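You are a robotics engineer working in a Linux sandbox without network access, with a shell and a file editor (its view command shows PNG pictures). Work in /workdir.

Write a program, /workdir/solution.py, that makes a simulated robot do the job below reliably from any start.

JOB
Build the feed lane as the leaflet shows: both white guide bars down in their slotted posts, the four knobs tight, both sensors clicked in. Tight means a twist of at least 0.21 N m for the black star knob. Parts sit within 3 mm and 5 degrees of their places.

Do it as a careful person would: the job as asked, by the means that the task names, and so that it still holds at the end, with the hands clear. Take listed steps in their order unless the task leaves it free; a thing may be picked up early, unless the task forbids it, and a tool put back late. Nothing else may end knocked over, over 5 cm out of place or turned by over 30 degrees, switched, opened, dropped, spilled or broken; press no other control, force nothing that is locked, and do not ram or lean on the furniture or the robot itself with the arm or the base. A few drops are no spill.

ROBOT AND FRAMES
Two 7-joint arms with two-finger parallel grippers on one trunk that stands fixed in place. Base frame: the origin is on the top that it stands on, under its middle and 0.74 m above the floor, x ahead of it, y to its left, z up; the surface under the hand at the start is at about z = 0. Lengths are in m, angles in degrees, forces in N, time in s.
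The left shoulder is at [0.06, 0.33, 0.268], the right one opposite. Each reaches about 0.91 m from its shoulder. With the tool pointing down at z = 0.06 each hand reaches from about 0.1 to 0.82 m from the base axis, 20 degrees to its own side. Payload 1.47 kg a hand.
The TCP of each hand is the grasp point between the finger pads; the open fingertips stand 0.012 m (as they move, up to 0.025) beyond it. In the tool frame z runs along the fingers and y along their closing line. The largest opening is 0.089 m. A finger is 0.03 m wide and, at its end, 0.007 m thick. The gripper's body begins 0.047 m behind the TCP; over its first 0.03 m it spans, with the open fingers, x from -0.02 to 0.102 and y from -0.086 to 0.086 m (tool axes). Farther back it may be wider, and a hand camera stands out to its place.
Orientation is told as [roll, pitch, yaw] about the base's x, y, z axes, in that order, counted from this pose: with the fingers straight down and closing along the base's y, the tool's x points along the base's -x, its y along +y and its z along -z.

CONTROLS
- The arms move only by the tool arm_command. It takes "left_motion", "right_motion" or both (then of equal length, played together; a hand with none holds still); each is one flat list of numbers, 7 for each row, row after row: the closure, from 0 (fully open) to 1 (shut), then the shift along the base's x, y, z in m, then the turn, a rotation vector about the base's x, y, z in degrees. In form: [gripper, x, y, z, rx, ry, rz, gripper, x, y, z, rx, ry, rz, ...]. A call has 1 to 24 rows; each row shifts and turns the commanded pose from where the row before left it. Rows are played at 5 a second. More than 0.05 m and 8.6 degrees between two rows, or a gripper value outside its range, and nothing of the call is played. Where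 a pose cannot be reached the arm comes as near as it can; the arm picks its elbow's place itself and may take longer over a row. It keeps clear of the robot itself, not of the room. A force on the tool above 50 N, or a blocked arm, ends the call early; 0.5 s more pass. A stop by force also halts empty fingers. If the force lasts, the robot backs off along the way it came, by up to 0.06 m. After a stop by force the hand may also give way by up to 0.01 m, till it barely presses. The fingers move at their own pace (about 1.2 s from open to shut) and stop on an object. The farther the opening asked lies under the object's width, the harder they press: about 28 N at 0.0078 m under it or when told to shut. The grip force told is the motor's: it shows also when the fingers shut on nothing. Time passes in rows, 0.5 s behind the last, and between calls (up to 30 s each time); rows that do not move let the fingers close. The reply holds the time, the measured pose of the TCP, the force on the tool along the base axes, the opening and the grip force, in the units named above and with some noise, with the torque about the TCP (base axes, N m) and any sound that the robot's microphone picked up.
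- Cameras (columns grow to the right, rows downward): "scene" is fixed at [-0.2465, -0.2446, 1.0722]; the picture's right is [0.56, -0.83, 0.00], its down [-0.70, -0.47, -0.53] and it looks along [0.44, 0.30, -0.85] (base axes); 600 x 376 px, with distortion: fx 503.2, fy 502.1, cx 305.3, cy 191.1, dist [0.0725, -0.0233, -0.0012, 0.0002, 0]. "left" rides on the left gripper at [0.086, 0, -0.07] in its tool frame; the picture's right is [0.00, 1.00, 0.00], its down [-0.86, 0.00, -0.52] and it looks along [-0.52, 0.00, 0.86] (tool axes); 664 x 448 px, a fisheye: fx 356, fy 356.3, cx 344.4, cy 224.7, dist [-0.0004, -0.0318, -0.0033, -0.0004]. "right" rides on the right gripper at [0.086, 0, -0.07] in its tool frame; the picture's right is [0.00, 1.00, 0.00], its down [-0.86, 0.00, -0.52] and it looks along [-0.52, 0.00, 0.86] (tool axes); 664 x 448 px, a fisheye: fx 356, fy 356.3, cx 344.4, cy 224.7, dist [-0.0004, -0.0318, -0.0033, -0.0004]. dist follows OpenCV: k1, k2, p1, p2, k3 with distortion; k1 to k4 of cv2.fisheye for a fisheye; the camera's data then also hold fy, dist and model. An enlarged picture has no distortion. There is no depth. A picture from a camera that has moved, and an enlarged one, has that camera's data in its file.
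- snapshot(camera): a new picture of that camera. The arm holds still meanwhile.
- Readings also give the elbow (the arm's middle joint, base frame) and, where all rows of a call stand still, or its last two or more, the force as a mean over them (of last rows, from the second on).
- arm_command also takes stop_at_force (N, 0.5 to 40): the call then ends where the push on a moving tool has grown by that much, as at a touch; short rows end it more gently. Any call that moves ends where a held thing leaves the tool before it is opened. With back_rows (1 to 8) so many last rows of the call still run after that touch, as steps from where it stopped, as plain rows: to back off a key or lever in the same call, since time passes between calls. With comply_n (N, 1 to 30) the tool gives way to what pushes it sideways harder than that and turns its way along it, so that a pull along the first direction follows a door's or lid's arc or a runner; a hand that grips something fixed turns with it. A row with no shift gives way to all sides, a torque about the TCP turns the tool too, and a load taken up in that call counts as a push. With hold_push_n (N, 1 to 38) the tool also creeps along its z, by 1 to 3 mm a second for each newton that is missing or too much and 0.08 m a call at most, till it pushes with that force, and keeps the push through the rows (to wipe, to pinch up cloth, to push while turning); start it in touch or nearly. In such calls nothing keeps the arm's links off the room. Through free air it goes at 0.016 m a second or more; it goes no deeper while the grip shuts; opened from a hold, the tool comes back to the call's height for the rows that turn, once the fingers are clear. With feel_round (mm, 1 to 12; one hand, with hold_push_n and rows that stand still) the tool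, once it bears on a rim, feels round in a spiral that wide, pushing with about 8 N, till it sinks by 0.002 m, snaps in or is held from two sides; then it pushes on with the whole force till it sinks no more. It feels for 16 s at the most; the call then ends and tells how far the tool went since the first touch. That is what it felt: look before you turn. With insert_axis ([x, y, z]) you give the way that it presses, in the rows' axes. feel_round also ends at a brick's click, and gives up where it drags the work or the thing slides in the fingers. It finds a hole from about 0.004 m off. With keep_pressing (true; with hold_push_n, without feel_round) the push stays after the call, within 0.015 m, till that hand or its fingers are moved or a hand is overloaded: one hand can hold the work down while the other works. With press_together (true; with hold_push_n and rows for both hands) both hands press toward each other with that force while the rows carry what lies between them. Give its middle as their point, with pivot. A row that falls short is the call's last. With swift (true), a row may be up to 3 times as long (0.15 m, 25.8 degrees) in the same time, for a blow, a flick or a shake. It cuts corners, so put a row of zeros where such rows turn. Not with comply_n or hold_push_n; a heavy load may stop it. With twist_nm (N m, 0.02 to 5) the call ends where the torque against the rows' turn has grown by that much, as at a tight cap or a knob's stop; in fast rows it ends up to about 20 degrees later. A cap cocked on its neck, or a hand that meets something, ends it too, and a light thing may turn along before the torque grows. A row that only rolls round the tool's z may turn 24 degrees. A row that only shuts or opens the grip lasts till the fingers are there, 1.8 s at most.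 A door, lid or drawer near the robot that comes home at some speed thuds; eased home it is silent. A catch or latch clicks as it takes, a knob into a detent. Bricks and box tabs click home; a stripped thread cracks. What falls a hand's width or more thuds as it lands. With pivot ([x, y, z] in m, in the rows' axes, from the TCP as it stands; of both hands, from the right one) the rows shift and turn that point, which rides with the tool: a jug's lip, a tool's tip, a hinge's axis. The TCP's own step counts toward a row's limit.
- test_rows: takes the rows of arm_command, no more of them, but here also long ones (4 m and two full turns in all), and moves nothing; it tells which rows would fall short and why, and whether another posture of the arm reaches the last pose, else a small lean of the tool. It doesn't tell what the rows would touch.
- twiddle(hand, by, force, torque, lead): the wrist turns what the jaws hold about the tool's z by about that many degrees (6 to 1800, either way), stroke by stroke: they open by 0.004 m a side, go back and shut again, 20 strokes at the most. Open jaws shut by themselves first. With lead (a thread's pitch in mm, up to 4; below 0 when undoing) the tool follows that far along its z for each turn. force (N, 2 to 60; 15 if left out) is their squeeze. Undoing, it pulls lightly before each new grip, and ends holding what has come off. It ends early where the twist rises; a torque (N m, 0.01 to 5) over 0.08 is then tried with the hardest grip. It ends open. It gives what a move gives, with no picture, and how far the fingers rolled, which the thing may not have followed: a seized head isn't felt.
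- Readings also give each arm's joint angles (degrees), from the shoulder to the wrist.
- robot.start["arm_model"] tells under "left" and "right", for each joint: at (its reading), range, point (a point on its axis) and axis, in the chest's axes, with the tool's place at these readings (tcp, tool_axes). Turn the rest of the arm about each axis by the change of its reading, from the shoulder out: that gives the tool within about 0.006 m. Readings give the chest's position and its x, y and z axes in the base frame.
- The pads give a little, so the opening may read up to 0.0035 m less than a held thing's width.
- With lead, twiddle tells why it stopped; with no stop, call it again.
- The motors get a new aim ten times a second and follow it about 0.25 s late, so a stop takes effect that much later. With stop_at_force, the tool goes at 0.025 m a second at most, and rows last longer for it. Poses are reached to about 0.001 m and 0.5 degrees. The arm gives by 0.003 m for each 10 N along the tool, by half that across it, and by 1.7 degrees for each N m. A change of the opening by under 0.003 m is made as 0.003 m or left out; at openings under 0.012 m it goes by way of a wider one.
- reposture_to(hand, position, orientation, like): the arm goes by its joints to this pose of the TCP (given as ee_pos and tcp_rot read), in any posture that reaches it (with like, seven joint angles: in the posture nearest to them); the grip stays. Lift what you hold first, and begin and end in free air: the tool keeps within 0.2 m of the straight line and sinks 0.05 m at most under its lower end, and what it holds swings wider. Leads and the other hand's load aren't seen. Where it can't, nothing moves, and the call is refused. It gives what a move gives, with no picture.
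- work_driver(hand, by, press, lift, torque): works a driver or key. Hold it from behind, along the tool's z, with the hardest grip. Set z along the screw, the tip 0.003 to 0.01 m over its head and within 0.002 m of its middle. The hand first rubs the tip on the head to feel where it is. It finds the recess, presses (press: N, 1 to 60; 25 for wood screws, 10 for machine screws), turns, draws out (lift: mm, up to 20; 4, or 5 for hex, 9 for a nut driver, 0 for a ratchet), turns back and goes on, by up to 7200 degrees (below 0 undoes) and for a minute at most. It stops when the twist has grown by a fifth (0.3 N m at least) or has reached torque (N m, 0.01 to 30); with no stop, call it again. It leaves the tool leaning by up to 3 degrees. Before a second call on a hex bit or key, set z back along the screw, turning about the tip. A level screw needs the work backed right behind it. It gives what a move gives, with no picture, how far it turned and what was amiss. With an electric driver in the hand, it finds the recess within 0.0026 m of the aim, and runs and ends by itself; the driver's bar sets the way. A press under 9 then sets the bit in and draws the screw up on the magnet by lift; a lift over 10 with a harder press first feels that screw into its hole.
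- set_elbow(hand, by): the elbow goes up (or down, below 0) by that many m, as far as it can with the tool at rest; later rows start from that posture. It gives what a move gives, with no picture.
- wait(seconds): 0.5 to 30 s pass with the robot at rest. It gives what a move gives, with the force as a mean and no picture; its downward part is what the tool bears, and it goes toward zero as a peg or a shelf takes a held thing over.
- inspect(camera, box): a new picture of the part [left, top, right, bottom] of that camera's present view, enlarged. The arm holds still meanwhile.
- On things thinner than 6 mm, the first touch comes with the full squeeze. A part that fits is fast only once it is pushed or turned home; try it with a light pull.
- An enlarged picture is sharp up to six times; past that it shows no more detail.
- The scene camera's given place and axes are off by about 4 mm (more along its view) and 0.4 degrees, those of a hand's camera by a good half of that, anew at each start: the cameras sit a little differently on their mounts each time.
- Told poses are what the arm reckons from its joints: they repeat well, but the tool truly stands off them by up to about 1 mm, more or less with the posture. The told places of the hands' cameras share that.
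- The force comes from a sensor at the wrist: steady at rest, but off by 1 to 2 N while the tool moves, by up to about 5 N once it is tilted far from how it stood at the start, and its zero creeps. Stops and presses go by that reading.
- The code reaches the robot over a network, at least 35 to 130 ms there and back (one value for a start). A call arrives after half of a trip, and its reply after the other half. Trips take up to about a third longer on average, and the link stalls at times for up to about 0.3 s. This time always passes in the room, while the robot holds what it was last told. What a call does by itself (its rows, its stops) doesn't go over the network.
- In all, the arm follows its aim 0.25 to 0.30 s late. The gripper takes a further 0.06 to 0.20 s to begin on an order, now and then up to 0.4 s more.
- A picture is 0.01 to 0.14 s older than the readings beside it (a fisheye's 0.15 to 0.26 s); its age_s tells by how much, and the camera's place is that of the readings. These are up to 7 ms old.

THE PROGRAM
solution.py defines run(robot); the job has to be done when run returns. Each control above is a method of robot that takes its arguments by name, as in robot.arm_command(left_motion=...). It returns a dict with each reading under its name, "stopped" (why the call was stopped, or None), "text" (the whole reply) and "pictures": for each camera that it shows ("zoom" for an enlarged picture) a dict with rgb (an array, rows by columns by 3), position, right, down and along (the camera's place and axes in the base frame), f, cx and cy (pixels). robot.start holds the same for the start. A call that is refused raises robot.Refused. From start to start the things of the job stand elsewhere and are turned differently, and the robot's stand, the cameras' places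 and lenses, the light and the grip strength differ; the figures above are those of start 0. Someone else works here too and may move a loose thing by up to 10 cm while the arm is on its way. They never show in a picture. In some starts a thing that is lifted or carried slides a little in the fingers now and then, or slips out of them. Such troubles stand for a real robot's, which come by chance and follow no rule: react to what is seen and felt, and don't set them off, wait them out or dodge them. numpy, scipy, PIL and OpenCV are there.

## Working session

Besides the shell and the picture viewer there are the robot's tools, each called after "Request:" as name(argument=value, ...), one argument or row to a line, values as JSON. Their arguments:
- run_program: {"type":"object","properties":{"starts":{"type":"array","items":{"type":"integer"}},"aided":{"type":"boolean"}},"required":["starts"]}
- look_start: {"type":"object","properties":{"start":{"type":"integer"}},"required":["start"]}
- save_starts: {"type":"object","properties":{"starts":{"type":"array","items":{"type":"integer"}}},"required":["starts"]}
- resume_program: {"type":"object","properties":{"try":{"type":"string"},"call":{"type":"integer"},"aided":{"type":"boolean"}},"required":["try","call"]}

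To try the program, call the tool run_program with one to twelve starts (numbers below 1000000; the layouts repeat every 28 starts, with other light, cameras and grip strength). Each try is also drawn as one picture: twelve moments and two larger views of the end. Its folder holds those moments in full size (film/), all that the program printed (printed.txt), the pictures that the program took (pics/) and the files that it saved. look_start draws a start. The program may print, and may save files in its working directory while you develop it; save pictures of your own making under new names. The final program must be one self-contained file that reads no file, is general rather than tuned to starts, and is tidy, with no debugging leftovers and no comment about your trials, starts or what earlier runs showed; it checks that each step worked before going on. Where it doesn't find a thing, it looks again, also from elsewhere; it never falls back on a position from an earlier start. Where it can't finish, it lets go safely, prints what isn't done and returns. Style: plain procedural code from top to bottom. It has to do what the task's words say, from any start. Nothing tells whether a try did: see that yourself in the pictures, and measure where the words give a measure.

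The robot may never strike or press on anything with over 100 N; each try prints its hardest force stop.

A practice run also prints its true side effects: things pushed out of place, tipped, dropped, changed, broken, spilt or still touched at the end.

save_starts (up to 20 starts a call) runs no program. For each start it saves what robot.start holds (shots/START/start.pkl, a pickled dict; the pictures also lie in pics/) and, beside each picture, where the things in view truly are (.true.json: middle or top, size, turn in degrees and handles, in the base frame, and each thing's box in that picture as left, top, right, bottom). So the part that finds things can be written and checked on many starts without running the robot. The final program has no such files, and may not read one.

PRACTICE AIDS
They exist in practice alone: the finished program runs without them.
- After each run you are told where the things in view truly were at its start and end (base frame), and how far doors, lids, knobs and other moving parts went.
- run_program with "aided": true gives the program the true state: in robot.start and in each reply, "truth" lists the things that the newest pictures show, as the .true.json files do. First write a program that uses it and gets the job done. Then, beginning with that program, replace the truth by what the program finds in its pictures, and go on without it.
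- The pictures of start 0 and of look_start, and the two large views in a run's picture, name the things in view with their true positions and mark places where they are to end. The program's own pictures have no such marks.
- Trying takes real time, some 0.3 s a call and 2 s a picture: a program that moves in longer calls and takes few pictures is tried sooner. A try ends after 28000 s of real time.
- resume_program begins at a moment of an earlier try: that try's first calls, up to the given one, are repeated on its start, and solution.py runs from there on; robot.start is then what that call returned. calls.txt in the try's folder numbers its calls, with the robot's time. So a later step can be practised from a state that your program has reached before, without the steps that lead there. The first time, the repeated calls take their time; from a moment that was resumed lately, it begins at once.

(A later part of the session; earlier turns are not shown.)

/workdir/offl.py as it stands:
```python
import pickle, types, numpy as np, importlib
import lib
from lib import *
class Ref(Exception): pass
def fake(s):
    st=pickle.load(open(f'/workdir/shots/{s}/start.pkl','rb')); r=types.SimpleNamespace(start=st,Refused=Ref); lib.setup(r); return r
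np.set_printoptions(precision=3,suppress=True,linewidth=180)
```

```bash
cd /workdir && cat src/f_find.py src/g_parts.py
```

```text
# ------------------------------------------------------------------ finding things

BOX_CORNERS = np.array([(x, y, z) for z in (-1, 1) for x, y in CORNERS])
TOP_VIEW = 520      # pixels across a picture that is redrawn as seen straight down, 45 degrees to each side


def to_top_view(eye, points):
    rays = np.asarray(points) - eye
    return (rays[..., :2] / np.maximum(-rays[..., 2:], 0.005) + 1) * TOP_VIEW / 2


def paint(mask, pixels, value):
    cv2.fillConvexPoly(mask, cv2.convexHull(np.round(16 * np.clip(pixels, -9999, 9999)).astype(np.int32)), value, shift=4)


def colour_maps(picture):
    """The picture redrawn as seen straight down: where each colour is, judged against the brown
    of the bench, and where the robot leaves the view free."""
    eye = picture.pose[:3, 3]
    slopes = np.arange(TOP_VIEW) * 2 / TOP_VIEW - 1
    ground = eye + eye[2] * np.dstack([*np.meshgrid(slopes, slopes), np.full((TOP_VIEW, TOP_VIEW), -1)])
    pixels = project(picture, ground)
    free = (sample(np.ones(picture.rgb.shape[:2], np.float32), pixels) > 0.99).astype(np.uint8)
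    for *middle, radius in picture.spheres:
        if norm(middle - eye) > radius + 0.014 and middle[2] < eye[2] - radius:
            paint(free, to_top_view(eye, middle + 1.1 * radius * BALL), 0)
    for form, T in picture.fingers:
        paint(free, to_top_view(eye, carry(T, BOX_CORNERS * form.half)), 0)
    free &= ((ground[..., :2] > cell.bench[0] - 0.03) & (ground[..., :2] < cell.bench[1] + 0.02)).all(axis=2)
    red, green, blue = np.log(sample(cv2.GaussianBlur(picture.rgb, (0, 0), 0.6), pixels) + 4).transpose(2, 0, 1)
    tones = np.dstack([red - blue, green - (red + blue) / 2, (red + green + blue) / 3])
    brown = tones[(free > 0) & (np.abs(tones[..., 0] - 0.5) < 0.4) & (np.abs(tones[..., 1]) < 0.15)]
    if len(brown) < 2000:
        return {}, free
    brown = brown[brown[:, 0] > np.percentile(brown[:, 0], 80) - 0.14]
    warm, green, light = (tones - np.median(brown, axis=0)).transpose(2, 0, 1)
    grey = (warm > -0.8) & (warm < -0.15) & (np.abs(green) < 0.2)
    return {"green": (green > 0.3) & (warm < 0.2), "blue": (warm < -0.9) & (green < 0.3), "red": (warm > 0.5) & (green < -0.3),
            "orange": (warm > 0.75) & (green > -0.3), "grey": grey, "dark": grey & (light < 0.3),
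            "light": (warm > -0.8) & (np.abs(green) < 0.2) & (light > 0) & (warm < -0.15 + 0.2 * np.maximum(light - 0.4, 0))}, free


BALL = unit(np.vstack([BOX_CORNERS, np.eye(3), -np.eye(3)]).astype(float))


def outline_points(kind, T):
    """Points that span a thing, and points that span the piece of it which is sure to show its colour."""
    if kind == "sensor":
        cap = [(*p, z) for p in circle(0, 0, 0.0105)[::3] for z in (0.002, 0.027)]
        return carry(T, cap + [(*p, -0.027) for p in circle(0, 0, 0.0105)[::3]]), carry(T, cap)
    if kind == "knob":
        points = carry(T, [(*p, z) for p in circle(0, 0, 0.0155)[::3] for z in (0, 0.011)])
        return points, points
    corners = carry(T, BOX_CORNERS * SHAPES[kind].half)
    corners[:, 2] = np.maximum(corners[:, 2], 0)
    return corners, corners[np.argsort(corners[:, 2])[4:]] if kind in ("post", "bar") else corners


def match_outline(kind, T, eye, evidence, window):
    """Slides a thing's outline, as seen at pose T, over a window of the evidence (1 for its colour,
    -1 for another, 0 for unknown); gives the best score and pose."""
    whole, sure = (to_top_view(eye, p) for p in outline_points(kind, T))
    corner = np.floor(whole.min(axis=0)) - 5
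    masks = np.zeros((2, *(np.ceil(whole.max(axis=0)) + 6 - corner).astype(int)[::-1]), np.uint8)
    paint(masks[0], whole - corner, 1)
    paint(masks[1], sure - corner, 1)
    ring = cv2.dilate(masks[0], np.ones((9, 9), np.uint8)) - masks[0]
    template = (masks[1] / max(masks[1].sum(), 1) - ring / ring.sum()).astype(np.float32) / 2
    size = tuple(int(v) for v in np.array(template.shape[::-1]) + 2 * window)
    patch = cv2.warpAffine(evidence, np.c_[np.eye(2), window - corner], size)
    _, score, _, at = cv2.minMaxLoc(cv2.matchTemplate(patch, template, cv2.TM_CCORR))
    return score, nudged(T, (*((np.array(at) - window) * 2 / TOP_VIEW * (eye[2] - outline_points(kind, T)[1][:, 2].mean())), 0))


def suggestions(picture, kind, things):
    """For each patch of the right colour that no known thing explains: poses worth a closer test."""
    if picture.colours is None:
        picture.colours = colour_maps(picture)
    form, eye, (colours, free) = SHAPES[kind], picture.pose[:3, 3], picture.colours
    if not colours:
        return
    free, bare = free.copy(), free.copy()
    for known, T in things:
        outline = to_top_view(eye, np.maximum(carry(T, BOX_CORNERS * (known.half + 0.002)), (-9, -9, 0)))
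        paint(bare, outline, 0)
        if form.colour in ("dark", "grey") or known.colour not in ("dark", "grey"):
            paint(free, outline, 0)
    evidence = np.where(colours[form.colour], free, -1.0 * free).astype(np.float32)
    count, _, boxes, middles = cv2.connectedComponentsWithStats(
        cv2.morphologyEx((evidence > 0).astype(np.uint8), cv2.MORPH_OPEN, np.ones((3, 3), np.uint8)))
    for box, middle in zip(boxes[1:], middles[1:]):
        found = []
        for rest in form.rests:
            lying = pose(turn=rest)
            lying[2, 3] = np.abs(lying[2, :3]) @ form.half if kind != "plate" else 0
            sure = outline_points(kind, lying)[1]
            spot = eye + (eye[2] - sure[:, 2].mean()) * np.array([*(middle * 2 / TOP_VIEW - 1), -1])
            area = cv2.contourArea(cv2.convexHull(to_top_view(eye, sure - sure.mean(axis=0) + spot).astype(np.float32)))
            if box[4] < 0.3 * area:
                continue
            span, sectors, step = YAW_SEARCH.get(kind, (180, 1, 4))
            window = int(min(max(box[2:4]) / 3 + 6, 60))
            for sector in np.arange(0, span, step).reshape(sectors, -1):
                tries = []
                for yaw in sector:
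                    T = flat(yaw=yaw) @ lying
                    T = nudged(T, spot - outline_points(kind, T)[1].mean(axis=0))
                    tries.append(match_outline(kind, T, eye, evidence, window))
                score, T = match_outline(kind, max(tries, key=lambda t: t[0])[1], eye, evidence, 6)
                if kind == "sensor":
                    stem = to_top_view(eye, carry(T, STEM))[None]
                    score += 0.3 * sample(np.where(colours["grey"] | colours["light"], bare, -0.5 * bare), stem).mean()
                found.append((score, T))
        found = [(score, T) for score, T in found if score > 0.45]
        if found:
            yield found


STEM = np.array([(0, y, z) for y in np.linspace(-0.006, 0.006, 5) for z in np.linspace(-0.025, -0.006, 8)])
YAW_SEARCH = {"post": (360, 4, 10), "sensor": (360, 24, 15), "knob": (60, 1, 60), "block": (180, 1, 6)}


def refit(form, T, pictures, things, spread=(0.003, 0.003, 0.0005, 0.2, 0.2, 3), starts=24, frame=None):
    """The pose near T at which the shape fits the pictures best. The spread of the shifts and turns
    counts along the axes of `frame`; if there is none, along the base's axes through T."""
    frame = pose(T[:3, 3]) if frame is None else frame
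    reach = 2.5 * (max(spread[:3]) + np.radians(max(spread[3:])) * min(form.span, 0.05) / 2)
    spread, fits = [*spread, 8][:7 if form.spins and len(form.spins) > 1 else 6], []
    for spin in form.spins or (0,):
        def place(v):
            return frame @ pose(v[:3], v[3:6]) @ inv(frame) @ T @ flat(yaw=spin + v[6:].sum())

        values, support, shares, doubt = fit_edges(form, pictures, place, spread, reach, things, starts)
        fits.append(SimpleNamespace(pose=place(values), support=support, shares=shares, doubt=doubt))
    fit = max(fits, key=lambda f: f.support)
    if form.spins:
        fit.pose[:3, :3] = Rotation.align_vectors([fit.pose[:3, 2]], [T[:3, 2]])[0].as_matrix() @ T[:3, :3]
    return fit


def aim_camera(hand, point, distance, yaws):
    """Brings the hand's camera to where it sees the point from above; tells whether it could."""
    outward = (point - cell.arms[hand].points[0]) * (1, 1, 0)
    side = np.cross((0, 0, 1), unit(outward)) * (1 if norm(outward) < 0.4 else -1)
    boxes, routes = [(T, half + TRAVEL_ROOM) for T, half in travel_boxes()], []
    for slant, yaw in product((0, 15, 30), yaws):
        T = pose(point, slant * side) @ flat(yaw=yaw) @ DOWN @ pose((0.2 * distance - 0.086, 0, 0.07 - distance))
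        route = plan_route(hand, SimpleNamespace(poses=[T], tool=T, gap=finger_gap(hand), boxes=boxes))
        if route:
            middles, radii, owner = body_spheres(hand, route.way[:1], HOUSING)
            body = np.vstack([np.c_[middles[0], radii][owner < 7], other_spheres(hand, movable=True)])
            if not behind_spheres(point + 0.03 * BOX_CORNERS[:4], lens_at(hand, T).pose[:3, 3], body).any():
                routes.append(route)
                if route.cost < 1:
                    break
    for route in sorted((route for route in routes if route.cost < 5), key=lambda route: route.cost)[:2]:
        try:
            go_to(route, beads(point, route.move.tool[:3, 3], 0.07))
        except Trouble:
            continue
        play(hand, still(hand))
        return True
    return False


def yaws_near(yaw):
    return yaw + np.array([0, 40, -40, 80, -80, 130, -130, 180])


def present_yaw(hand):
    return np.degrees(np.arctan2(*-tcp(hand)[1::-1, 0]))


def hands_by_nearness(point):
    return sorted(HANDS, key=lambda hand: norm(point - cell.arms[hand].points[0]))


def view_from_above(point, distance):
    for hand in hands_by_nearness(point):
        if aim_camera(hand, point, distance, yaws_near(present_yaw(hand))):
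            return snapshot(hand)
    return None


def box(low, high):
    return pose(np.add(low, high) / 2), np.subtract(high, low) / 2


def find_plate():
    """Finds the base plate, and from it the bench, the walls and the leaflet's stand."""
    for x, y in ((0.27, 0.0), (0.3, 0.15), (0.3, -0.15), (0.2, 0.0), (0.35, 0.3), (0.35, -0.3)):
        picture = view_from_above(np.array([x, y, 0]), 0.5)
        for found in suggestions(picture, "plate", []) if picture else ():
            fit = refit(PLATE, max(found, key=lambda f: f[0])[1], [picture], [], (0.004, 0.004, 0.002, 0.3, 0.3, 2), 60)
            if fit.support > 0.25:
                set_plate(fit.pose)
                return
    raise Trouble("the base plate was not found")


def set_plate(T):
    x, y = T[:2, 3]
    cell.plate = flat(x, y, 0, np.degrees(np.arctan(T[1, 0] / T[0, 0])))
    cell.bench = np.array([(x - 0.37, y - 0.65), (x + 0.43, y + 0.65)])
    cell.wall_x, cell.wall_y = x + 0.445, y - 0.695
    cell.leaflet = pose((x + 0.227, y, 0), (0, 29.5, 0)) @ pose((0.07, 0, 0.158))
    cell.fixed = [(cell.leaflet, LEAFLET.half), (raised(cell.plate, PLATE_TOP / 2), PLATE.half * (1, 1, 0.5))]
    cell.fixed += [(cell.plate @ pose((*c, STUD_TOP / 2)), np.array([0.004, 0.004, STUD_TOP / 2])) for c in STUDS]


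def solve_mount(pictures):
    """How the camera truly sits on its mount, and where the plate is, from pictures of the plate
    that were taken with the hand turned different ways."""
    def expected(values, picture):
        return picture.pose @ inv(pose(values[:3], values[3:6])) @ inv(picture.pose) @ \
            nudged(cell.plate, (*values[6:8], 0), (0, 0, values[8]))

    def misfit(values):
        errors = [values[:3] / 0.003, values[3:6] / 0.25]
        for picture, T in fits:
            below, E = picture.pose[:3, 3] * (1, 1, 0), expected(values, picture)
            errors += [(carry(E @ inv(T), below) - below) / 0.0003, turn_between(T, E) / 0.06]
        return np.concatenate(errors)

    values = np.zeros(9)
    for spread, tries in ((0.003, 80), (0.001, 30)):
        fits = [refit(PLATE, expected(values, p), [p], [], [spread] * 3 + [100 * spread] * 3, tries) for p in pictures]
        fits = [(p, fit.pose) for p, fit in zip(pictures, fits) if fit.support > max(0.4, 0.8 * max(f.support for f in fits))]
        values = least_squares(misfit, values, loss="soft_l1", x_scale=[0.001] * 3 + [0.1] * 3 + [0.001, 0.001, 0.1]).x
    return pose(values[:3], values[3:6]), nudged(cell.plate, (*values[6:8], 0), (0, 0, values[8])), len(fits)


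# ------------------------------------------------------------------ keeping track of the parts

COUNTS = {"bar": 2, "strip": 2, "bridge": 2, "block": 1, "holder": 1, "post": 4, "sensor": 2, "knob": 4}
# The least colour score and edge support at which a thing counts as seen.
BELIEF = {"bar": (0.55, 0.55), "strip": (0.6, 0.55), "bridge": (0.5, 0.5), "block": (0.5, 0.45),
          "holder": (0.6, 0.46), "post": (0.5, 0.38), "sensor": (0.65, 0.1), "knob": (0.72, 0.25)}
LAYER = 0.16        # nothing on the bench but the leaflet is higher


def held_by(part):
    return next((hand for hand in HANDS if cell.held[hand] is part), None)


def place_of(part):
    return tcp(held_by(part)) @ part.grip if held_by(part) else part.pose


def known_things(*without):
    return [(PLATE, cell.plate), (LEAFLET, cell.leaflet)] + \
        [(SHAPES[part.kind], place_of(part)) for part in cell.parts if not any(part is w for w in without)]


def obstacles(without=None):
    return cell.fixed + [(part.pose, SHAPES[part.kind].half) for part in cell.parts
                         if part is not without and not held_by(part)]


def travel_boxes():
    return [cell.fixed[0], box((-0.3, -2, 0), (1, 2, LAYER))]


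def corners_of(kind, T):
    return carry(T, BOX_CORNERS * SHAPES[kind].half)


def filling(kind):
    """Spheres that fill a thing, in its own frame."""
    half = SHAPES[kind].half
    radius = half.min()
    steps = [np.linspace(radius - h, h - radius, int(np.ceil((h - radius) / radius)) + 1) for h in half]
    points = np.stack(np.meshgrid(*steps), axis=-1).reshape(-1, 3)
    return np.c_[points, np.full(len(points), radius)]


def load_spheres(kind, grip):
    spheres = filling(kind)
    return np.c_[carry(grip, spheres[:, :3]), spheres[:, 3]]


def present_gripper(hand):
    part = cell.held[hand]
    return hand_spheres(finger_gap(hand), load_spheres(part.kind, part.grip) if part else None)


def room_for(kind, T, boxes):
    """The gap between a thing at pose T and the nearest of the boxes."""
    spheres = filling(kind)
    return (box_gaps(carry(T, spheres[:, :3]), boxes) - spheres[:, 3]).min()


def loose(kind=None):
    return [part for part in cell.parts if part.seat is None and not held_by(part) and kind in (None, part.kind)]


def forget(part):
    """Drops a part from what is known; the next search begins where it was."""
    cell.lost_at = place_of(part)[:2, 3] - cell.plate[:2, 3]
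    cell.parts = [p for p in cell.parts if p is not part]
    cell.held = {hand: None if held is part else held for hand, held in cell.held.items()}


def rest_spread(kind, slack):
    """How far a resting thing's pose may be from the expected one."""
    return slack, slack, 0.0005, 0.2, 0.2, 1 + 30 * slack / SHAPES[kind].span


def candidates(picture, kind, closer=None):
    """The things of one kind that the picture shows and that are not known yet."""
    form, things = SHAPES[kind], known_things()
    slack = 0.002 + 0.003 * picture.pose[2, 3]
    for found in suggestions(picture, kind, things):
        best, fits = max(score for score, _ in found), []
        for score, T in found:
            if score > max(best - 0.3 if kind == "sensor" else best - 0.2, BELIEF[kind][0]):
                fit = refit(form, seated_in_holder(kind, T, picture), [closer or picture], things, rest_spread(kind, slack), 12)
                fit.score = score
                boxes = [(p.pose, SHAPES[p.kind].half) for p in loose() if (kind, p.kind) != ("sensor", "holder")]
                if fit.support > BELIEF[kind][1] and max(fit.doubt[:2]) < 0.0012 and \
                        room_for(kind, fit.pose, boxes + cell.fixed) > -0.004:
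                    fits.append(fit)
        if fits:
            yield max(fits, key=lambda fit: fit.support + 0.5 * fit.score)


def seated_in_holder(kind, T, picture):
    """A sensor that stands in the holder is higher than on the bench, so nearer to the camera."""
    for holder in loose("holder") if kind == "sensor" and T[2, 2] > 0.9 else ():
        if room_for(kind, T, [(holder.pose, SHAPES["holder"].half)]) < -0.013:
            toward = picture.pose[:3, 3] - carry(T, (0, 0, 0.02))
            return nudged(T, toward / toward[2] * 0.005)
    return T


def notice(picture):
    """Adds the things that are new in the picture."""
    for kind in COUNTS:
        for fit in candidates(picture, kind):
            log("new", kind, fit.pose[:3, 3], fit.score, fit.support)  # dbg
            cell.parts.append(SimpleNamespace(kind=kind, pose=fit.pose, seat=None, fast=False, sure=kind != "sensor"))


def make_sure(part):
    """Looks straight down on a sensor, whose way of lying a far view does not tell."""
    cap = carry(part.pose, (0, 0, 0.012))
    picture = view_from_above(cap, 0.3)
    forget(part)
    if picture:
        closer = enlargement(picture.hand, cap + 0.05 * BOX_CORNERS[:4] * (1, 1, 0))
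        for fit in candidates(picture, part.kind, closer):
            if norm(carry(fit.pose, (0, 0, 0.012)) - cap) < 0.05:
                log("sure", fit.pose[:3, 3], fit.pose[:3, 2], fit.score, fit.support)  # dbg
                cell.parts.append(SimpleNamespace(kind=part.kind, pose=fit.pose, seat=None, fast=False, sure=True))
        notice(picture)


def missing():
    return [kind for kind, count in COUNTS.items() if sum(part.kind == kind for part in cell.parts) < count]


def survey(wanted, everywhere=True):
    """Looks where a thing was lost, then over the whole bench, then again from other places,
    until all things of the wanted kinds are known."""
    first = [(0.18, 0.15), (0.25, 0.42), (0.05, 0.42), (-0.12, 0.42), (-0.12, 0.15),
             (-0.12, -0.15), (0.18, -0.15), (0.25, -0.42), (0.05, -0.42), (-0.12, -0.42)]
    further = [(x, side * y) for side in (1, -1) for y in (0.0, 0.28, 0.55) for x in (0.3, 0.12, -0.03, -0.2)]
    views = [] if cell.lost_at is None else [(*cell.lost_at, 0.4)] + [(*(cell.lost_at + 0.08 * c), 0.34) for c in CORNERS]
    views += [(*p, 0.48) for p in first if everywhere] + [(*p, 0.34) for p in further if everywhere]
    for view in views + [None]:
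        for part in loose():
            if not part.sure and part.kind in wanted and not (view and set(missing()) & set(wanted)):
                make_sure(part)
        if not view or not set(missing()) & set(wanted):
            break
        picture = view_from_above(carry(cell.plate, (*view[:2], 0)), view[2])
        if picture:
            keep([picture], "survey", "plate", cell.plate)  # dbg
            notice(picture)
    cell.lost_at = None


def calibrate():
    """Finds how each hand's camera sits on its mount by looking at the plate from several sides."""
    for hand, side in zip(HANDS, (1, -1)):
        pictures = []
        for y, yaw in ((0.13, -70), (0.13, 70), (0.0, 0), (-0.13, 0)):
            point = carry(cell.plate, (0, side * y, PLATE_TOP))
            if aim_camera(hand, point, 0.33, yaws_near(yaw)[:5]):
                around = np.vstack([BOX_CORNERS[:4] * (0.085, 0.08, 0), BOX_CORNERS[4:] * (0.055, 0.04, 0.13)])
                pictures.append(enlargement(hand, point + around))
        cell.mount[hand], plate, used = solve_mount(pictures)
        log("mount", hand, cell.mount[hand][:3, 3] * 1000, plate[:3, 3], used)  # dbg
        if used < 2:
            raise Trouble(f"the {hand} camera could not be calibrated")
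        set_plate(plate)
```

```bash
cd /workdir && cat pl.sh; cat dbg.py; cat build.sh; ls runs | tail -14
```

```text
#!/bin/bash
f=runs/$1/log.txt; [ -f $f ] || f=runs/$1/printed.txt
grep -v -E '^(left|right)_|^le?$|^chest|checkpoint' $f | sed -E 's/np.float64//g; s/clock: [0-9.]*//; s/; the commanded pose is now the measured one//g; s/\(\{"(left|right) joints.*//; s/  */ /g; s/\[ /[/g; s/ \]/]/g; s/([0-9])\. /\1 /g; s/([ [-])0\./\1./g; s/it sank and bears again, or is held from two sides/held/' | cut -c1-${W:-170}


# ---- dev harness
import pickle, zlib, base64, traceback
np.set_printoptions(precision=3, suppress=True, linewidth=200)
import builtins, time
DEV = SimpleNamespace(n=0, pics=[], t0=time.time(), keep=True, said=[], file=None)
def log(*a):
    if DEV.file is None: DEV.file = open('log.txt', 'w')
    builtins.print(f"[{DEV.n} {cell.reply.get('clock', 0):.0f}s]", *[np.round(x, 2 if np.abs(x).max() > 1.5 else 3) if isinstance(x, (float, np.ndarray, np.floating)) else x for x in a], flush=True, file=DEV.file)
def dev_print(text):
    log(text); DEV.said.append(f'{DEV.n}:{text}')
def keep(pictures, tag, kind, T):
    if not DEV.keep: return
    out = []
    for p in pictures:
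        q = SimpleNamespace(**vars(p)); q.rgb = cv2.imencode('.png', p.rgb.astype(np.uint8))[1]; q.slopes = q.colours = None; q.fingers = [F for _, F in p.fingers]; out.append(q)
    pickle.dump(dict(pics=out, tag=tag, kind=kind, T=T, parts=[dict(kind=p.kind, pose=place_of(p), seat=p.seat, held=held_by(p)) for p in cell.parts], plate=cell.plate), open(f'k_{DEV.n:04d}_{tag}.pkl', 'wb'))
def extras():
    r = cell.reply
    return {k[-28:]: v for k, v in r.items() if not k.startswith(('left_', 'right_', 'chest', 'head')) and 'allow' not in k and k not in ('clock', 'stopped', 'text', 'pictures', 'truth')} or ''
def checkpoint():
    st = {k: v for k, v in vars(cell).items() if k not in ('robot', 'reply', 'lens')}
    st['lens'] = {h: SimpleNamespace(**{**vars(l), 'rgb': np.zeros(l.rgb.shape[:2], np.uint8), 'fingers': [], 'slopes': None, 'colours': None}) for h, l in cell.lens.items()}
    open(f'state_{DEV.n}.b64', 'wb').write(base64.b64encode(zlib.compress(pickle.dumps(st))))
    log('checkpoint')
class Counted:
    def __init__(self, robot): self.r = robot; self.start = robot.start; self.Refused = robot.Refused
    def __getattr__(self, name):
        f = getattr(self.r, name)
        def g(**k):
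            DEV.n += 1
            r = f(**k)
            if r.get('stopped') and not {'stop_at_force', 'feel_round', 'torque'} & set(k): log(f'   <{name} stopped: {r["stopped"]}>')
            if name != 'twiddle' and r.get('heard'): log('   <heard', r['heard'], '>')
            DEV.pics.append((DEV.n, name, k, {a: b for a, b in r.items() if a not in ('pictures', 'truth', 'text')}))
            return r
        return g
real_run = run
def run(robot):
    robot = Counted(robot); globals()['print'] = dev_print
    try:
        if 'STATE' in globals():
            vars(cell).update(pickle.loads(zlib.decompress(base64.b64decode(STATE)))); cell.robot, cell.reply, DEV.n = robot, robot.start, CALL; vars(cell).setdefault('lost_at', None)
            resumed()
        else:
            real_run(robot)
    except Exception:
        log(traceback.format_exc(limit=-6)); DEV.said.append(traceback.format_exc(limit=-2)[-400:])
    log('end', round(time.time() - DEV.t0), 's real', round(time.process_time()), 's cpu')
    pickle.dump(DEV.pics, open('calls.pkl', 'wb'))
    builtins.print(len(DEV.said), 'said;', DEV.n, 'calls;', ' | '.join(t[:70] for t in DEV.said[:-1])[:300], DEV.said[-1:])
def resumed():
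    build()
#!/bin/bash
# build.sh            dev build        build.sh RUN CALL [extra.py]   resume build       build.sh final
cd /workdir
cat src/[a-z]_*.py dbg.py > lib.py
if [ "$1" == final ]; then cat src/[a-z]_*.py | grep -v '  # dbg$' > solution.py
elif [ -n "$2" ]; then (cat lib.py; echo "CALL = $2"; echo "STATE = '$(cat runs/$1/state_$2.b64)'"; [ -n "$3" ] && cat $3) > solution.py
else (cat lib.py; [ -n "$1" ] && cat $1) > solution.py; fi
python3 -m py_compile solution.py
017_start8
017_start9
018_start1
018_start11
018_start12
018_start13
018_start2
018_start28
018_start31
018_start37
018_start4
018_start5
018_start6
018_start7
```

```bash
cd /workdir && W=200 ./pl.sh 018_start28 | grep -E 'plan|relay|Trouble|again|REFUSED|STRAYED|TEST|twiddle|Stopped|SHORT' | tail -48
```

```text
[702 1541s] again left [-15.3 -83.84 -.49 168.74 -.61 94.41 74.6] [-2.1 -96.6 4.2 174.9 24.8 68.6 121.4] .163 51.54
[707 1546s] REFUSED left [.7 -73 2.3 165.5 10.6 79.3 71.8] [-15.3 -83.84 -.49 168.74 -.61 94.41 74.6] [-1.6 -20 1.1 105 .6 95 77.7]
[707 1546s] again left [-15.3 -83.84 -.49 168.74 -.61 94.41 74.6] [.7 -73 2.3 165.5 10.6 79.3 71.8] .108 21.79
[711 1550s] REFUSED left [-17 -73.7 -6.3 171.9 -6.4 61.5 85.7] [-15.3 -83.84 -.49 168.74 -.61 94.41 74.6] [-1.6 -20 1.1 105 .5 95 77.7]
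[711 1550s] again left [-15.3 -83.84 -.49 168.74 -.61 94.41 74.6] [-17 -73.7 -6.3 171.9 -6.4 61.5 85.7] .115 23.72
[711 1550s] Trouble: the arm did not take the planned posture.
[714 1552s] REFUSED left [-16.9 -73.6 -6.7 171.8 -6.5 61.6 85.2] [-14.02 -83.87 -1.24 168.74 -1.37 94.43 105.73] [-1.6 -20 1.1 105 .5 95 77.7]
[714 1552s] again left [-14.02 -83.87 -1.24 168.74 -1.37 94.43 105.73] [-16.9 -73.6 -6.7 171.8 -6.5 61.6 85.2] .115 25.64
[715 1552s] REFUSED left [-16.9 -73.6 -6.7 171.8 -6.5 61.6 85.2] [-14.02 -83.87 -1.24 168.74 -1.37 94.43 105.73] [-1.6 -20 1.1 105 .5 95 77.7]
[715 1552s] again left [-14.02 -83.87 -1.24 168.74 -1.37 94.43 105.73] [-16.9 -73.6 -6.7 171.8 -6.5 61.6 85.2] .115 25.64
[719 1558s] REFUSED left [-29.7 -82.6 15.9 171.9 -6.1 69 88.8] [-14.02 -83.87 -1.24 168.74 -1.37 94.43 105.73] [-1.6 -20 1.1 105 .6 95 77.7]
[719 1558s] again left [-14.02 -83.87 -1.24 168.74 -1.37 94.43 105.73] [-29.7 -82.6 15.9 171.9 -6.1 69 88.8] .113 30.85
[721 1559s] REFUSED left [-16.3 -82.1 7.2 174.9 -29.8 69.8 140.7] [-14.02 -83.87 -1.24 168.74 -1.37 94.43 105.73] [-1.6 -20 1.1 105 .5 95 77.7]
[721 1559s] again left [-14.02 -83.87 -1.24 168.74 -1.37 94.43 105.73] [-16.3 -82.1 7.2 174.9 -29.8 69.8 140.7] .137 48.34
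[723 1562s] STRAYED left [-18.9 -83.2 25.4 169 -26.8 70.8 128.6] [-22.48 -86.16 44.15 163.79 -22.12 71.06 114.75] [-8.4 -73.8 36.5 162.2 -36.1 80 128.7] .102
[723 1562s] again left [-14.02 -83.87 -1.24 168.74 -1.37 94.43 105.73] [-8.4 -73.8 36.5 162.2 -36.1 80 128.7] .179 70.5
[723 1562s] Trouble: the arm did not take the planned posture.
[728 1571s] REFUSED left [-3.4 -78 3.9 162.6 -5.2 88.7 -72.2] [-7.68 -84.14 -4.96 168.65 -5.16 94.77 -98.67] [-1.6 -20 1.1 105 .5 95 77.7]
[728 1571s] again left [-7.68 -84.14 -4.96 168.65 -5.16 94.77 -98.67] [-3.4 -78 3.9 162.6 -5.2 88.7 -72.2] .057 22.9
[729 1571s] REFUSED left [-3.4 -78 3.9 162.6 -5.2 88.7 -72.2] [-7.68 -84.14 -4.96 168.65 -5.16 94.77 -98.67] [-1.6 -20 1.1 105 .5 95 77.7]
[729 1571s] again left [-7.68 -84.14 -4.96 168.65 -5.16 94.77 -98.67] [-3.4 -78 3.9 162.6 -5.2 88.7 -72.2] .057 22.9
[734 1576s] REFUSED left [-16.1 -65.8 3.8 163.5 -9.7 73.3 -99.4] [-7.68 -84.14 -4.96 168.65 -5.16 94.77 -98.67] [-1.6 -20 1.1 105 .6 95 77.7]
[734 1576s] again left [-7.68 -84.14 -4.96 168.65 -5.16 94.77 -98.67] [-16.1 -65.8 3.8 163.5 -9.7 73.3 -99.4] .1 15.41
[738 1580s] REFUSED left [-11.8 -75.6 13.9 158.6 -16.5 92 -108.8] [-7.68 -84.14 -4.96 168.65 -5.16 94.77 -98.67] [-1.6 -20 1.1 105 .6 95 77.8]
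[738 1580s] again left [-7.68 -84.14 -4.96 168.65 -5.16 94.77 -98.67] [-11.8 -75.6 13.9 158.6 -16.5 92 -108.8] .1 31.6
[741 1582s] REFUSED left [1.2 -72 10.4 157 -25.9 82.1 -100.6] [-7.68 -84.14 -4.96 168.65 -5.16 94.77 -98.67] [-1.6 -20 1.2 105 .6 95 77.8]
[741 1582s] again left [-7.68 -84.14 -4.96 168.65 -5.16 94.77 -98.67] [1.2 -72 10.4 157 -25.9 82.1 -100.6] .15 40.82
[741 1582s] Trouble: the arm did not take the planned posture.
[744 1584s] REFUSED left [1.2 -71.9 10.4 156.9 -25.9 82.1 -100.6] [-13.48 -83.84 -1.56 168.73 -1.7 94.41 -73.79] [-1.6 -20 1.1 105 .6 95 77.8]
[744 1584s] again left [-13.48 -83.84 -1.56 168.73 -1.7 94.41 -73.79] [1.2 -71.9 10.4 156.9 -25.9 82.1 -100.6] .15 59.35
[745 1584s] REFUSED left [1.2 -71.9 10.4 156.9 -25.9 82.1 -100.6] [-13.48 -83.84 -1.56 168.73 -1.7 94.41 -73.79] [-1.6 -20 1.1 105 .6 95 77.8]
[745 1584s] again left [-13.48 -83.84 -1.56 168.73 -1.7 94.41 -73.79] [1.2 -71.9 10.4 156.9 -25.9 82.1 -100.6] .15 59.35
[748 1588s] REFUSED left [10.2 -92.8 -15.2 163.4 -15.8 65.1 -80.9] [-13.48 -83.84 -1.56 168.73 -1.7 94.41 -73.79] [-1.6 -20 1.1 105 .6 95 77.7]
[748 1588s] again left [-13.48 -83.84 -1.56 168.73 -1.7 94.41 -73.79] [10.2 -92.8 -15.2 163.4 -15.8 65.1 -80.9] .185 50.19
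[752 1592s] REFUSED left [-17.1 -82.5 -6.6 165.2 2.3 72.1 -64.6] [-13.48 -83.84 -1.56 168.73 -1.7 94.41 -73.79] [-1.6 -20 1.1 105 .5 95 77.7]
[752 1592s] again left [-13.48 -83.84 -1.56 168.73 -1.7 94.41 -73.79] [-17.1 -82.5 -6.6 165.2 2.3 72.1 -64.6] .119 30.1
[753 1593s] STRAYED left [-17.1 -82.5 -6.6 165.2 2.3 72.1 -64.6] [.5 -82.28 -26.31 142.33 8.58 81.8 -80.93] [-11.6 -76.5 -24.6 141.7 17.5 84.8 -91.1] .069
[753 1593s] again left [-13.48 -83.84 -1.56 168.73 -1.7 94.41 -73.79] [-11.6 -76.5 -24.6 141.7 17.5 84.8 -91.1] .243 50.67
[753 1593s] Trouble: the arm did not take the planned posture.
[760 1605s] twiddle the wrist has no room to roll [.409 -.124 -.382] [-16.8 -88.3 .3 176.6 .3 91 -16.8] {'fingers rolled': .0, 'strokes': 0}
[765 1608s] Trouble: the knob is not tight yet (the wrist has no room to roll).
[773 1620s] twiddle the wrist has no room to roll [.109 -.424 .018] [-17.8 -88.1 1.4 176.5 1.3 91.1 12.3] {'fingers rolled': .0, 'strokes': 0}
[778 1624s] Trouble: the knob is not tight yet (the wrist has no room to roll).
[783 1631s] TEST [-18.8 -83.9 1.8 168.7 1.5 94.5 -48.7] [.182 .366 .171] left hand would fall short: row 2 (row 2: the arm would meet the robot's body; short by .0 m and 4.0 degrees; another posture o
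[783 1631s] Trouble: the arm cannot make the planned move.
[791 1644s] twiddle the wrist has no room to roll [.609 .076 -.082] [-18.9 -87.9 2.1 176.4 2 90.9 41.1] {'fingers rolled': .0, 'strokes': 0}
[796 1648s] Trouble: the knob is not tight yet (the wrist has no room to roll).
[798 1650s] Stopped: not every knob could be fitted.
```

```bash
cd /workdir && for r in 018_start28 018_start31 018_start2 017_start0; do echo == $r; W=190 ./pl.sh $r | awk '/plan knob/{f=1} f' | grep -E 'plan (knob|sensor)|Trouble|TEST|twiddle|Stopped|SHORT|seat knob' | sed -E 's/left hand would fall short: //; s/the arm //g; s/fingers rolled/r/; s/the twist at the wrist rose to the torque asked for/TIGHT/'| awk '/plan knob/{n++} n>=3' | head -24; done
```

```text
== 018_start28
[560 1162s] plan knob left [.216 .592 .012] 3 .002 6.96
[586 1211s] seat knob [.51 -1.16 1.58] [-.337 -.332 .] .585 [.236 .143 .322]
[588 1214s] TEST [-5.7 -83.1 -6.2 168.2 -6.2 94.9 -36.9] [.182 .366 .165] row 4 (row 4: would meet the robot's body; short by .0 m and 16.0 degrees; anoth
[588 1214s] Trouble: cannot make the planned move.
[593 1222s] TEST [-11.5 -83 -3 168.4 -3 94.5 48.1] [.182 .366 .165] row 4 (row 4: would meet the robot's body; short by .0 m and 4.0 degrees; another post
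[593 1222s] Trouble: cannot make the planned move.
[608 1237s] Trouble: did not take the planned posture.
[624 1252s] Trouble: did not take the planned posture.
[641 1273s] Trouble: did not take the planned posture.
[650 1284s] Trouble: did not take the planned posture.
[657 1357s] twiddle None [1.02 .31 -2.06] [-16.9 -86.8 .7 177.4 .6 89.7 2.9] {'r': 260.0, 'strokes': 8}
[658 1423s] twiddle None [1.12 .11 -4.36] [-15.3 -88.2 .6 178.1 -.2 89.8 4.3] {'r': 240.0, 'strokes': 8}
[659 1490s] twiddle None [.82 .41 -6.16] [-16.8 -90.6 .6 179 .5 90.3 13.9] {'r': 230.0, 'strokes': 8}
[660 1492s] twiddle the wrist has no room to roll [.82 .41 -6.16] [-16.8 -90.6 .6 179 .5 90.3 13.9] {'r': .0, 'strokes': 0}
[665 1496s] seat knob [.49 .47 6.02] [.306 -.639 .] .495 [.223 .141 .339]
[665 1496s] Trouble: the knob does not sit right.
[672 1506s] twiddle the wrist has no room to roll [.109 -.324 .218] [-18 -88.4 1.4 176.5 1.4 91.2 12.2] {'r': .0, 'strokes': 0}
[677 1510s] seat knob [.202 -1.261 .001] [.2 -.272 .001] .509 [.22 .136 .331]
[677 1510s] Trouble: the knob is not tight yet (the wrist has no room to roll).
[682 1517s] TEST [-14.2 -84 -1.3 168.8 -1.3 94.4 -44.6] [.182 .366 .171] row 2 (row 2: would meet the robot's body; short by .0 m and 5.0 degrees; another
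[682 1517s] Trouble: cannot make the planned move.
[690 1530s] twiddle the wrist has no room to roll [.309 -.024 -.082] [-14.8 -88.2 -1.3 176.5 -1.3 91 44.8] {'r': .0, 'strokes': 0}
[695 1534s] seat knob [.822 -.071 .312] [1.065 -.232 .011] .521 [.138 .213 .325]
[695 1534s] Trouble: the knob is not tight yet (the wrist has no room to roll).
== 018_start31
[520 1087s] plan knob left [.261 .565 .012] 2 .004 .727
[548 1126s] seat knob [-.384 .096 -.052] [-.077 .9 .] .552 [.255 .069 .319]
[553 1199s] twiddle None [-.23 .44 -5.16] [26.6 -57.1 -34.7 165.1 -30.5 69.6 -128.4] {'r': 1210.0, 'strokes': 7}
[554 1262s] twiddle None [-.33 .24 -9.16] [43.9 -67.8 -47.7 163.1 -44.2 80.6 -174.9] {'r': 960.0, 'strokes': 6}
[555 1283s] twiddle TIGHT [.07 -.06 -9.16] [9 -48.9 -17.6 166.3 -15.4 62.9 -42.8] {'r': 10.0, 'strokes': 2}
[560 1287s] seat knob [.004 .124 1.092] [-.124 -.015 .] .573 [.192 .209 .359]
[560 1287s] plan knob left [.212 .705 .012] 3 .003 6.65
[587 1321s] seat knob [-.197 -.418 .932] [-.24 -.098 -.] .591 [.223 .153 .331]
[589 1324s] TEST [-6.8 -82.8 -5.3 168.3 -5.5 94.5 -37.9] [.183 .366 .165] row 4 (row 4: would meet the robot's body; short by .0 m and 14.0 degrees; anoth
[589 1324s] Trouble: cannot make the planned move.
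[597 1338s] twiddle the wrist has no room to roll [-.731 -.133 .139] [-12.1 -87.5 -3.2 177.2 -3.4 90.3 47.8] {'r': .0, 'strokes': 0}
[602 1341s] seat knob [.5 .37 8.09] [.755 -.437 -.] .531 [.132 .216 .322]
[602 1341s] Trouble: the knob does not sit right.
[617 1355s] Trouble: did not take the planned posture.
[627 1366s] Trouble: did not take the planned posture.
[646 1391s] Trouble: did not take the planned posture.
[660 1407s] Trouble: did not take the planned posture.
[669 1482s] twiddle None [-.138 .534 -.252] [-17.6 -88 .8 176.2 .9 90.9 2.6] {'r': 320.0, 'strokes': 7}
[670 1542s] twiddle None [-1.338 .134 -1.252] [-18.9 -88.8 1.3 176.5 1.8 91.3 11.] {'r': 220.0, 'strokes': 7}
[671 1545s] twiddle has no room for the strokes [-1.338 .134 -1.252] [-18.9 -88.8 1.3 176.5 1.8 91.3 11.] {'r': .0, 'strokes': 0}
[676 1549s] seat knob [.041 .493 -.709] [.105 -1.123 -.014] .48 [.203 .133 .327]
[676 1549s] Trouble: the knob is not tight yet (has no room for the strokes).
[683 1623s] twiddle None [-1.34 .33 -2.15] [-21.5 -89.9 3.8 176.9 4.1 91.6 28.3] {'r': 240.0, 'strokes': 8}
[684 1625s] twiddle the wrist has no room to roll [-1.34 .33 -2.15] [-21.4 -89.9 3.8 176.9 4.1 91.6 28.4] {'r': .0, 'strokes': 0}
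== 018_start2
[658 1434s] plan knob right [.213 -.57 .012] 1 .002 .704
[684 1468s] seat knob [.006 -.416 -.166] [-.661 -.386 -.] .604 [.136 .217 .317]
[689 1540s] twiddle None [.69 .22 -3.96] [-46 -58.7 36.1 165.1 31.9 70.4 173.9] {'stops so far': 2, 'r': 1050.0, 'strokes': 7}
[690 1604s] twiddle None [.59 .22 -7.66] [-47.1 -57.1 37 164.6 32.1 70.5 173.8] {'stops so far': 2, 'r': 900.0, 'strokes': 6}
[691 1642s] twiddle TIGHT [.59 .52 -9.26] [-14.5 -47.9 5.8 167.1 4.8 61 48.5] {'stops so far': 2, 'r': 264.0, 'strokes': 4}
[696 1646s] seat knob [.444 -.686 .789] [-1.165 -.639 .] .549 [.131 .215 .332]
[696 1646s] plan knob left [.438 .109 .012] 3 .004 .0
[724 1697s] seat knob [.399 .301 .572] [.251 .475 -.] .494 [.323 .069 .364]
[729 1765s] twiddle None [.89 .52 -3.66] [57.7 -11.2 13.5 140.1 2.9 51.4 -161.] {'stops so far': 2, 'r': 950.0, 'strokes': 6}
[730 1830s] twiddle None [.69 1.22 -7.56] [55.1 -11.3 16.1 140.8 3.5 50.4 -151.6] {'stops so far': 2, 'r': 890.0, 'strokes': 6}
[731 1865s] twiddle TIGHT [1.39 .42 -9.16] [43.8 -11.6 27.3 140.5 5.7 50.6 -50.1] {'stops so far': 2, 'r': 307.0, 'strokes': 4}
[736 1869s] seat knob [-.391 .185 1.082] [.109 -.146 -.] .511 [.147 .25 .365]
[736 1869s] plan knob left [.34 .316 .012] 2 .004 .235
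[762 1899s] seat knob [-.173 .064 .659] [.085 1.082 -.] .545 [.261 .068 .327]
[767 1968s] twiddle None [1.29 .53 -3.56] [39.3 -3.1 18.4 131.9 1.5 51 -153.5] {'stops so far': 2, 'r': 930.0, 'strokes': 6}
[768 2032s] twiddle None [1.79 -.47 -6.76] [34.2 -2.3 23.9 131.3 .5 51.3 -152.4] {'stops so far': 2, 'r': 900.0, 'strokes': 6}
[769 2079s] twiddle TIGHT [1.59 .13 -8.76] [29.7 -1.8 28.1 131 1.1 51.6 6.8] {'stops so far': 2, 'r': 362.0, 'strokes': 5}
[774 2083s] seat knob [-.177 -.121 .788] [-.057 -.068 .] .56 [.191 .225 .366]
[774 2083s] plan sensor right [.357 -.634 .013] 0 35.09 .493
[838 2170s] plan sensor left [.385 .055 .013] 1 45.0 .07
== 017_start0
[653 1638s] plan knob left [.216 .594 .012] 2 .005 .64
[676 1672s] seat knob [-2.22 -.34 .4] [.315 -.29 .] .539 [.162 .256 .357]
[680 1742s] twiddle None [-1.1 -.6 -3.39] [48 -74.3 -49.4 162.6 -47.6 85.9 -175.4] {'stops so far': 1, 'r': 990.0, 'strokes': 7}
[681 1804s] twiddle None [-.9 -.9 -5.69] [48.7 -75.8 -50.6 162.8 -48.7 86.6 -175.6] {'stops so far': 1, 'r': 900.0, 'strokes': 6}
[682 1840s] twiddle TIGHT [-1.1 -1.3 -7.89] [19 -53.5 -28.2 166.2 -24.4 65.9 -75.4] {'stops so far': 1, 'r': 283.0, 'strokes': 4}
[687 1844s] seat knob [-2.42 -.43 .64] [.146 -.157 -.] .577 [.079 .281 .364]
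[713 1888s] plan knob right [.295 -.084 .012] 1 .0 .0
[717 1897s] Trouble: the knob is not where it was seen.
[719 1899s] plan knob right [.296 -.072 .012] 1 .007 .013
[743 1930s] seat knob [-.207 -.007 .893] [-.004 -.617 .] .544 [.249 .07 .321]
[747 2000s] twiddle None [-.41 -.8 -2.39] [24.5 -3.7 33.2 132 2.8 50.7 156.1] {'stops so far': 1, 'r': 1000.0, 'strokes': 7}
[748 2064s] twiddle None [-.61 -.7 -4.59] [23 -3.5 35.1 132.1 1.7 50.4 157.3] {'stops so far': 1, 'r': 900.0, 'strokes': 6}
[749 2101s] twiddle TIGHT [-.61 -.7 -5.09] [27.3 -3.4 31 132.3 1 50.1 52.1] {'stops so far': 1, 'r': 282.0, 'strokes': 4}
[754 2105s] seat knob [-.415 -.127 .825] [.095 -.135 -.] .484 [.282 .087 .387]
[754 2105s] plan sensor right [.37 -.176 .013] 0 45.03 1.356
[791 2170s] plan sensor left [.099 -.122 .013] 1 45.05 .0
```

```bash
cd /workdir && cat t23.py | head -40; python3 - <<'E'
import pickle,glob,json
import numpy as np
print(glob.glob('layouts/*')[:5], len(glob.glob('shots/*')))
E
sed -n 1,30p t14.py
```

```text
from offl import *
import re, collections
fake(4)
L=pickle.load(open('runs/017_start4/col.pkl','rb'))
col=cell.arms['right'].spheres[cell.arms['right'].links==0]
tab=collections.defaultdict(dict); why=collections.Counter()
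for h,q,qo,T0,gap,z,yaw,r,r2,t,t2 in L:
    yaw=(yaw+180)%360-180
    T=flat(0.06+r2,-0.33,z,yaw)@DOWN; g=hand_spheres(gap)
    m=re.search(r'row (\d+): ([^;]*);',t2 or t); w=m.group(2) if m else 'ok'; why[w]+=1
    tab[(h,round(gap,3),z)][round(yaw)]=(round(1000*r2),round(1000*sphere_gap(carry(T,g[:,:3]),g[:,3],col[:,:3],col[:,3])),w)
print(why)
for k,v in sorted(tab.items()):
    ys=sorted(v)
    if k[1]==0 and k[2]<.05: print('yaw            ',' '.join(f'{y:4d}' for y in ys))
    if k[1]<.04 or k[2]==.106:
        print(f'{k[1]:.3f} {k[2]:.3f} r  ',' '.join(f'{v[y][0]:4d}' for y in ys)); print('           gap ',' '.join(f'{v[y][1]:3d}'+('b' if 'body' in v[y][2] else 's' if 'self' in v[y][2] else '?') for y in ys))
['layouts/2.pkl', 'layouts/11.pkl', 'layouts/13.pkl', 'layouts/10.pkl', 'layouts/7.pkl'] 14
# offline: plan the whole job on a saved layout
from devp import *
import sys
def layout(s):
    fake(s); plate,parts=pickle.load(open(f'layouts/{s}.pkl','rb')); set_plate(plate); cell.parts=parts
    for p in parts:
        p.fast=False; p.sure=True
        if p.kind=='sensor' and s==7 and p.pose[0,3]>0.1: p.pose=flat(*p.pose[:3,3],-90)@pose(turn=(0,96,0))
        if p.kind=='sensor' and s==13 and p.pose[0,3]<0.2: p.pose=flat(*p.pose[:3,3],45.6)@pose(turn=(0,90,0))
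def job(s):
    layout(s); print(s,end=' ')
    def pk(part,route): cell.cur=part; cell.sl=f"{round(slant_of(route.move.tool)) or ''}"+(f'*{route.cost:.0f}' if route.cost>2 else '')
    def fi(hand,goals,seat):
        cell.cur.pose=goals[0]; cell.cur.seat=seat; print(f'{cell.cur.kind[:2]}{hand[0].upper()}{cell.sl or ""}',end='')
        if cell.cur.kind in('knob','sensor'):
            r=plan_reach(cell.cur,*((0.002,0.043,25) if cell.cur.kind=='knob' else (0.027,0))); print(f'+{r.hand[0]}'+(f'*{r.cost:.0f}' if r.cost>2 else ''),end='')
    def sd(hand,goals): cell.cur.pose=goals[0]; print(f'({cell.cur.kind[:2]}{hand[0].upper()}{cell.sl or ""}>{goals[0][0,3]:.2f},{goals[0][1,3]:.2f}{"U" if cell.cur.kind=="sensor" and goals[0][2,2]>.9 else ""})',end='')
    def dg(part,r): part.pose=nudged(part.pose,r.move.shift); print(f'<drag {part.kind[:2]}{r.hand[0].upper()}{slant_of(r.move.tool):.0f}*{r.cost:.0f} {r.move.shift[:2]}>',end='')
    lib.pick,lib.fit_in,lib.set_down,lib.drag,lib.survey,lib.log=pk,fi,sd,dg,lambda *k,**o:None,lambda *a:print('AHEAD',a[1],end=' ') if a[0]=='ahead' else None
    for kind in ORDER:
        t0=time.time()
        if kind in ('post','bar'): any(clear_ahead(kind) for _ in range(8)); print(f'[{time.time()-t0:.0f}]' if time.time()-t0>4 else '',end='')
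        for _ in range(8):
            if not loose(kind) or not open_seats(kind): break
            t0=time.time()
            try: fit_next(kind)
            except Trouble as e: print('!!',e,[p.pose[:3,3] for p in loose(kind)],end=' '); break
            finally: print(f'[{time.time()-t0:.0f}]' if time.time()-t0>4 else '',end=' ',flush=True)
    print()
if __name__=='__main__':
```

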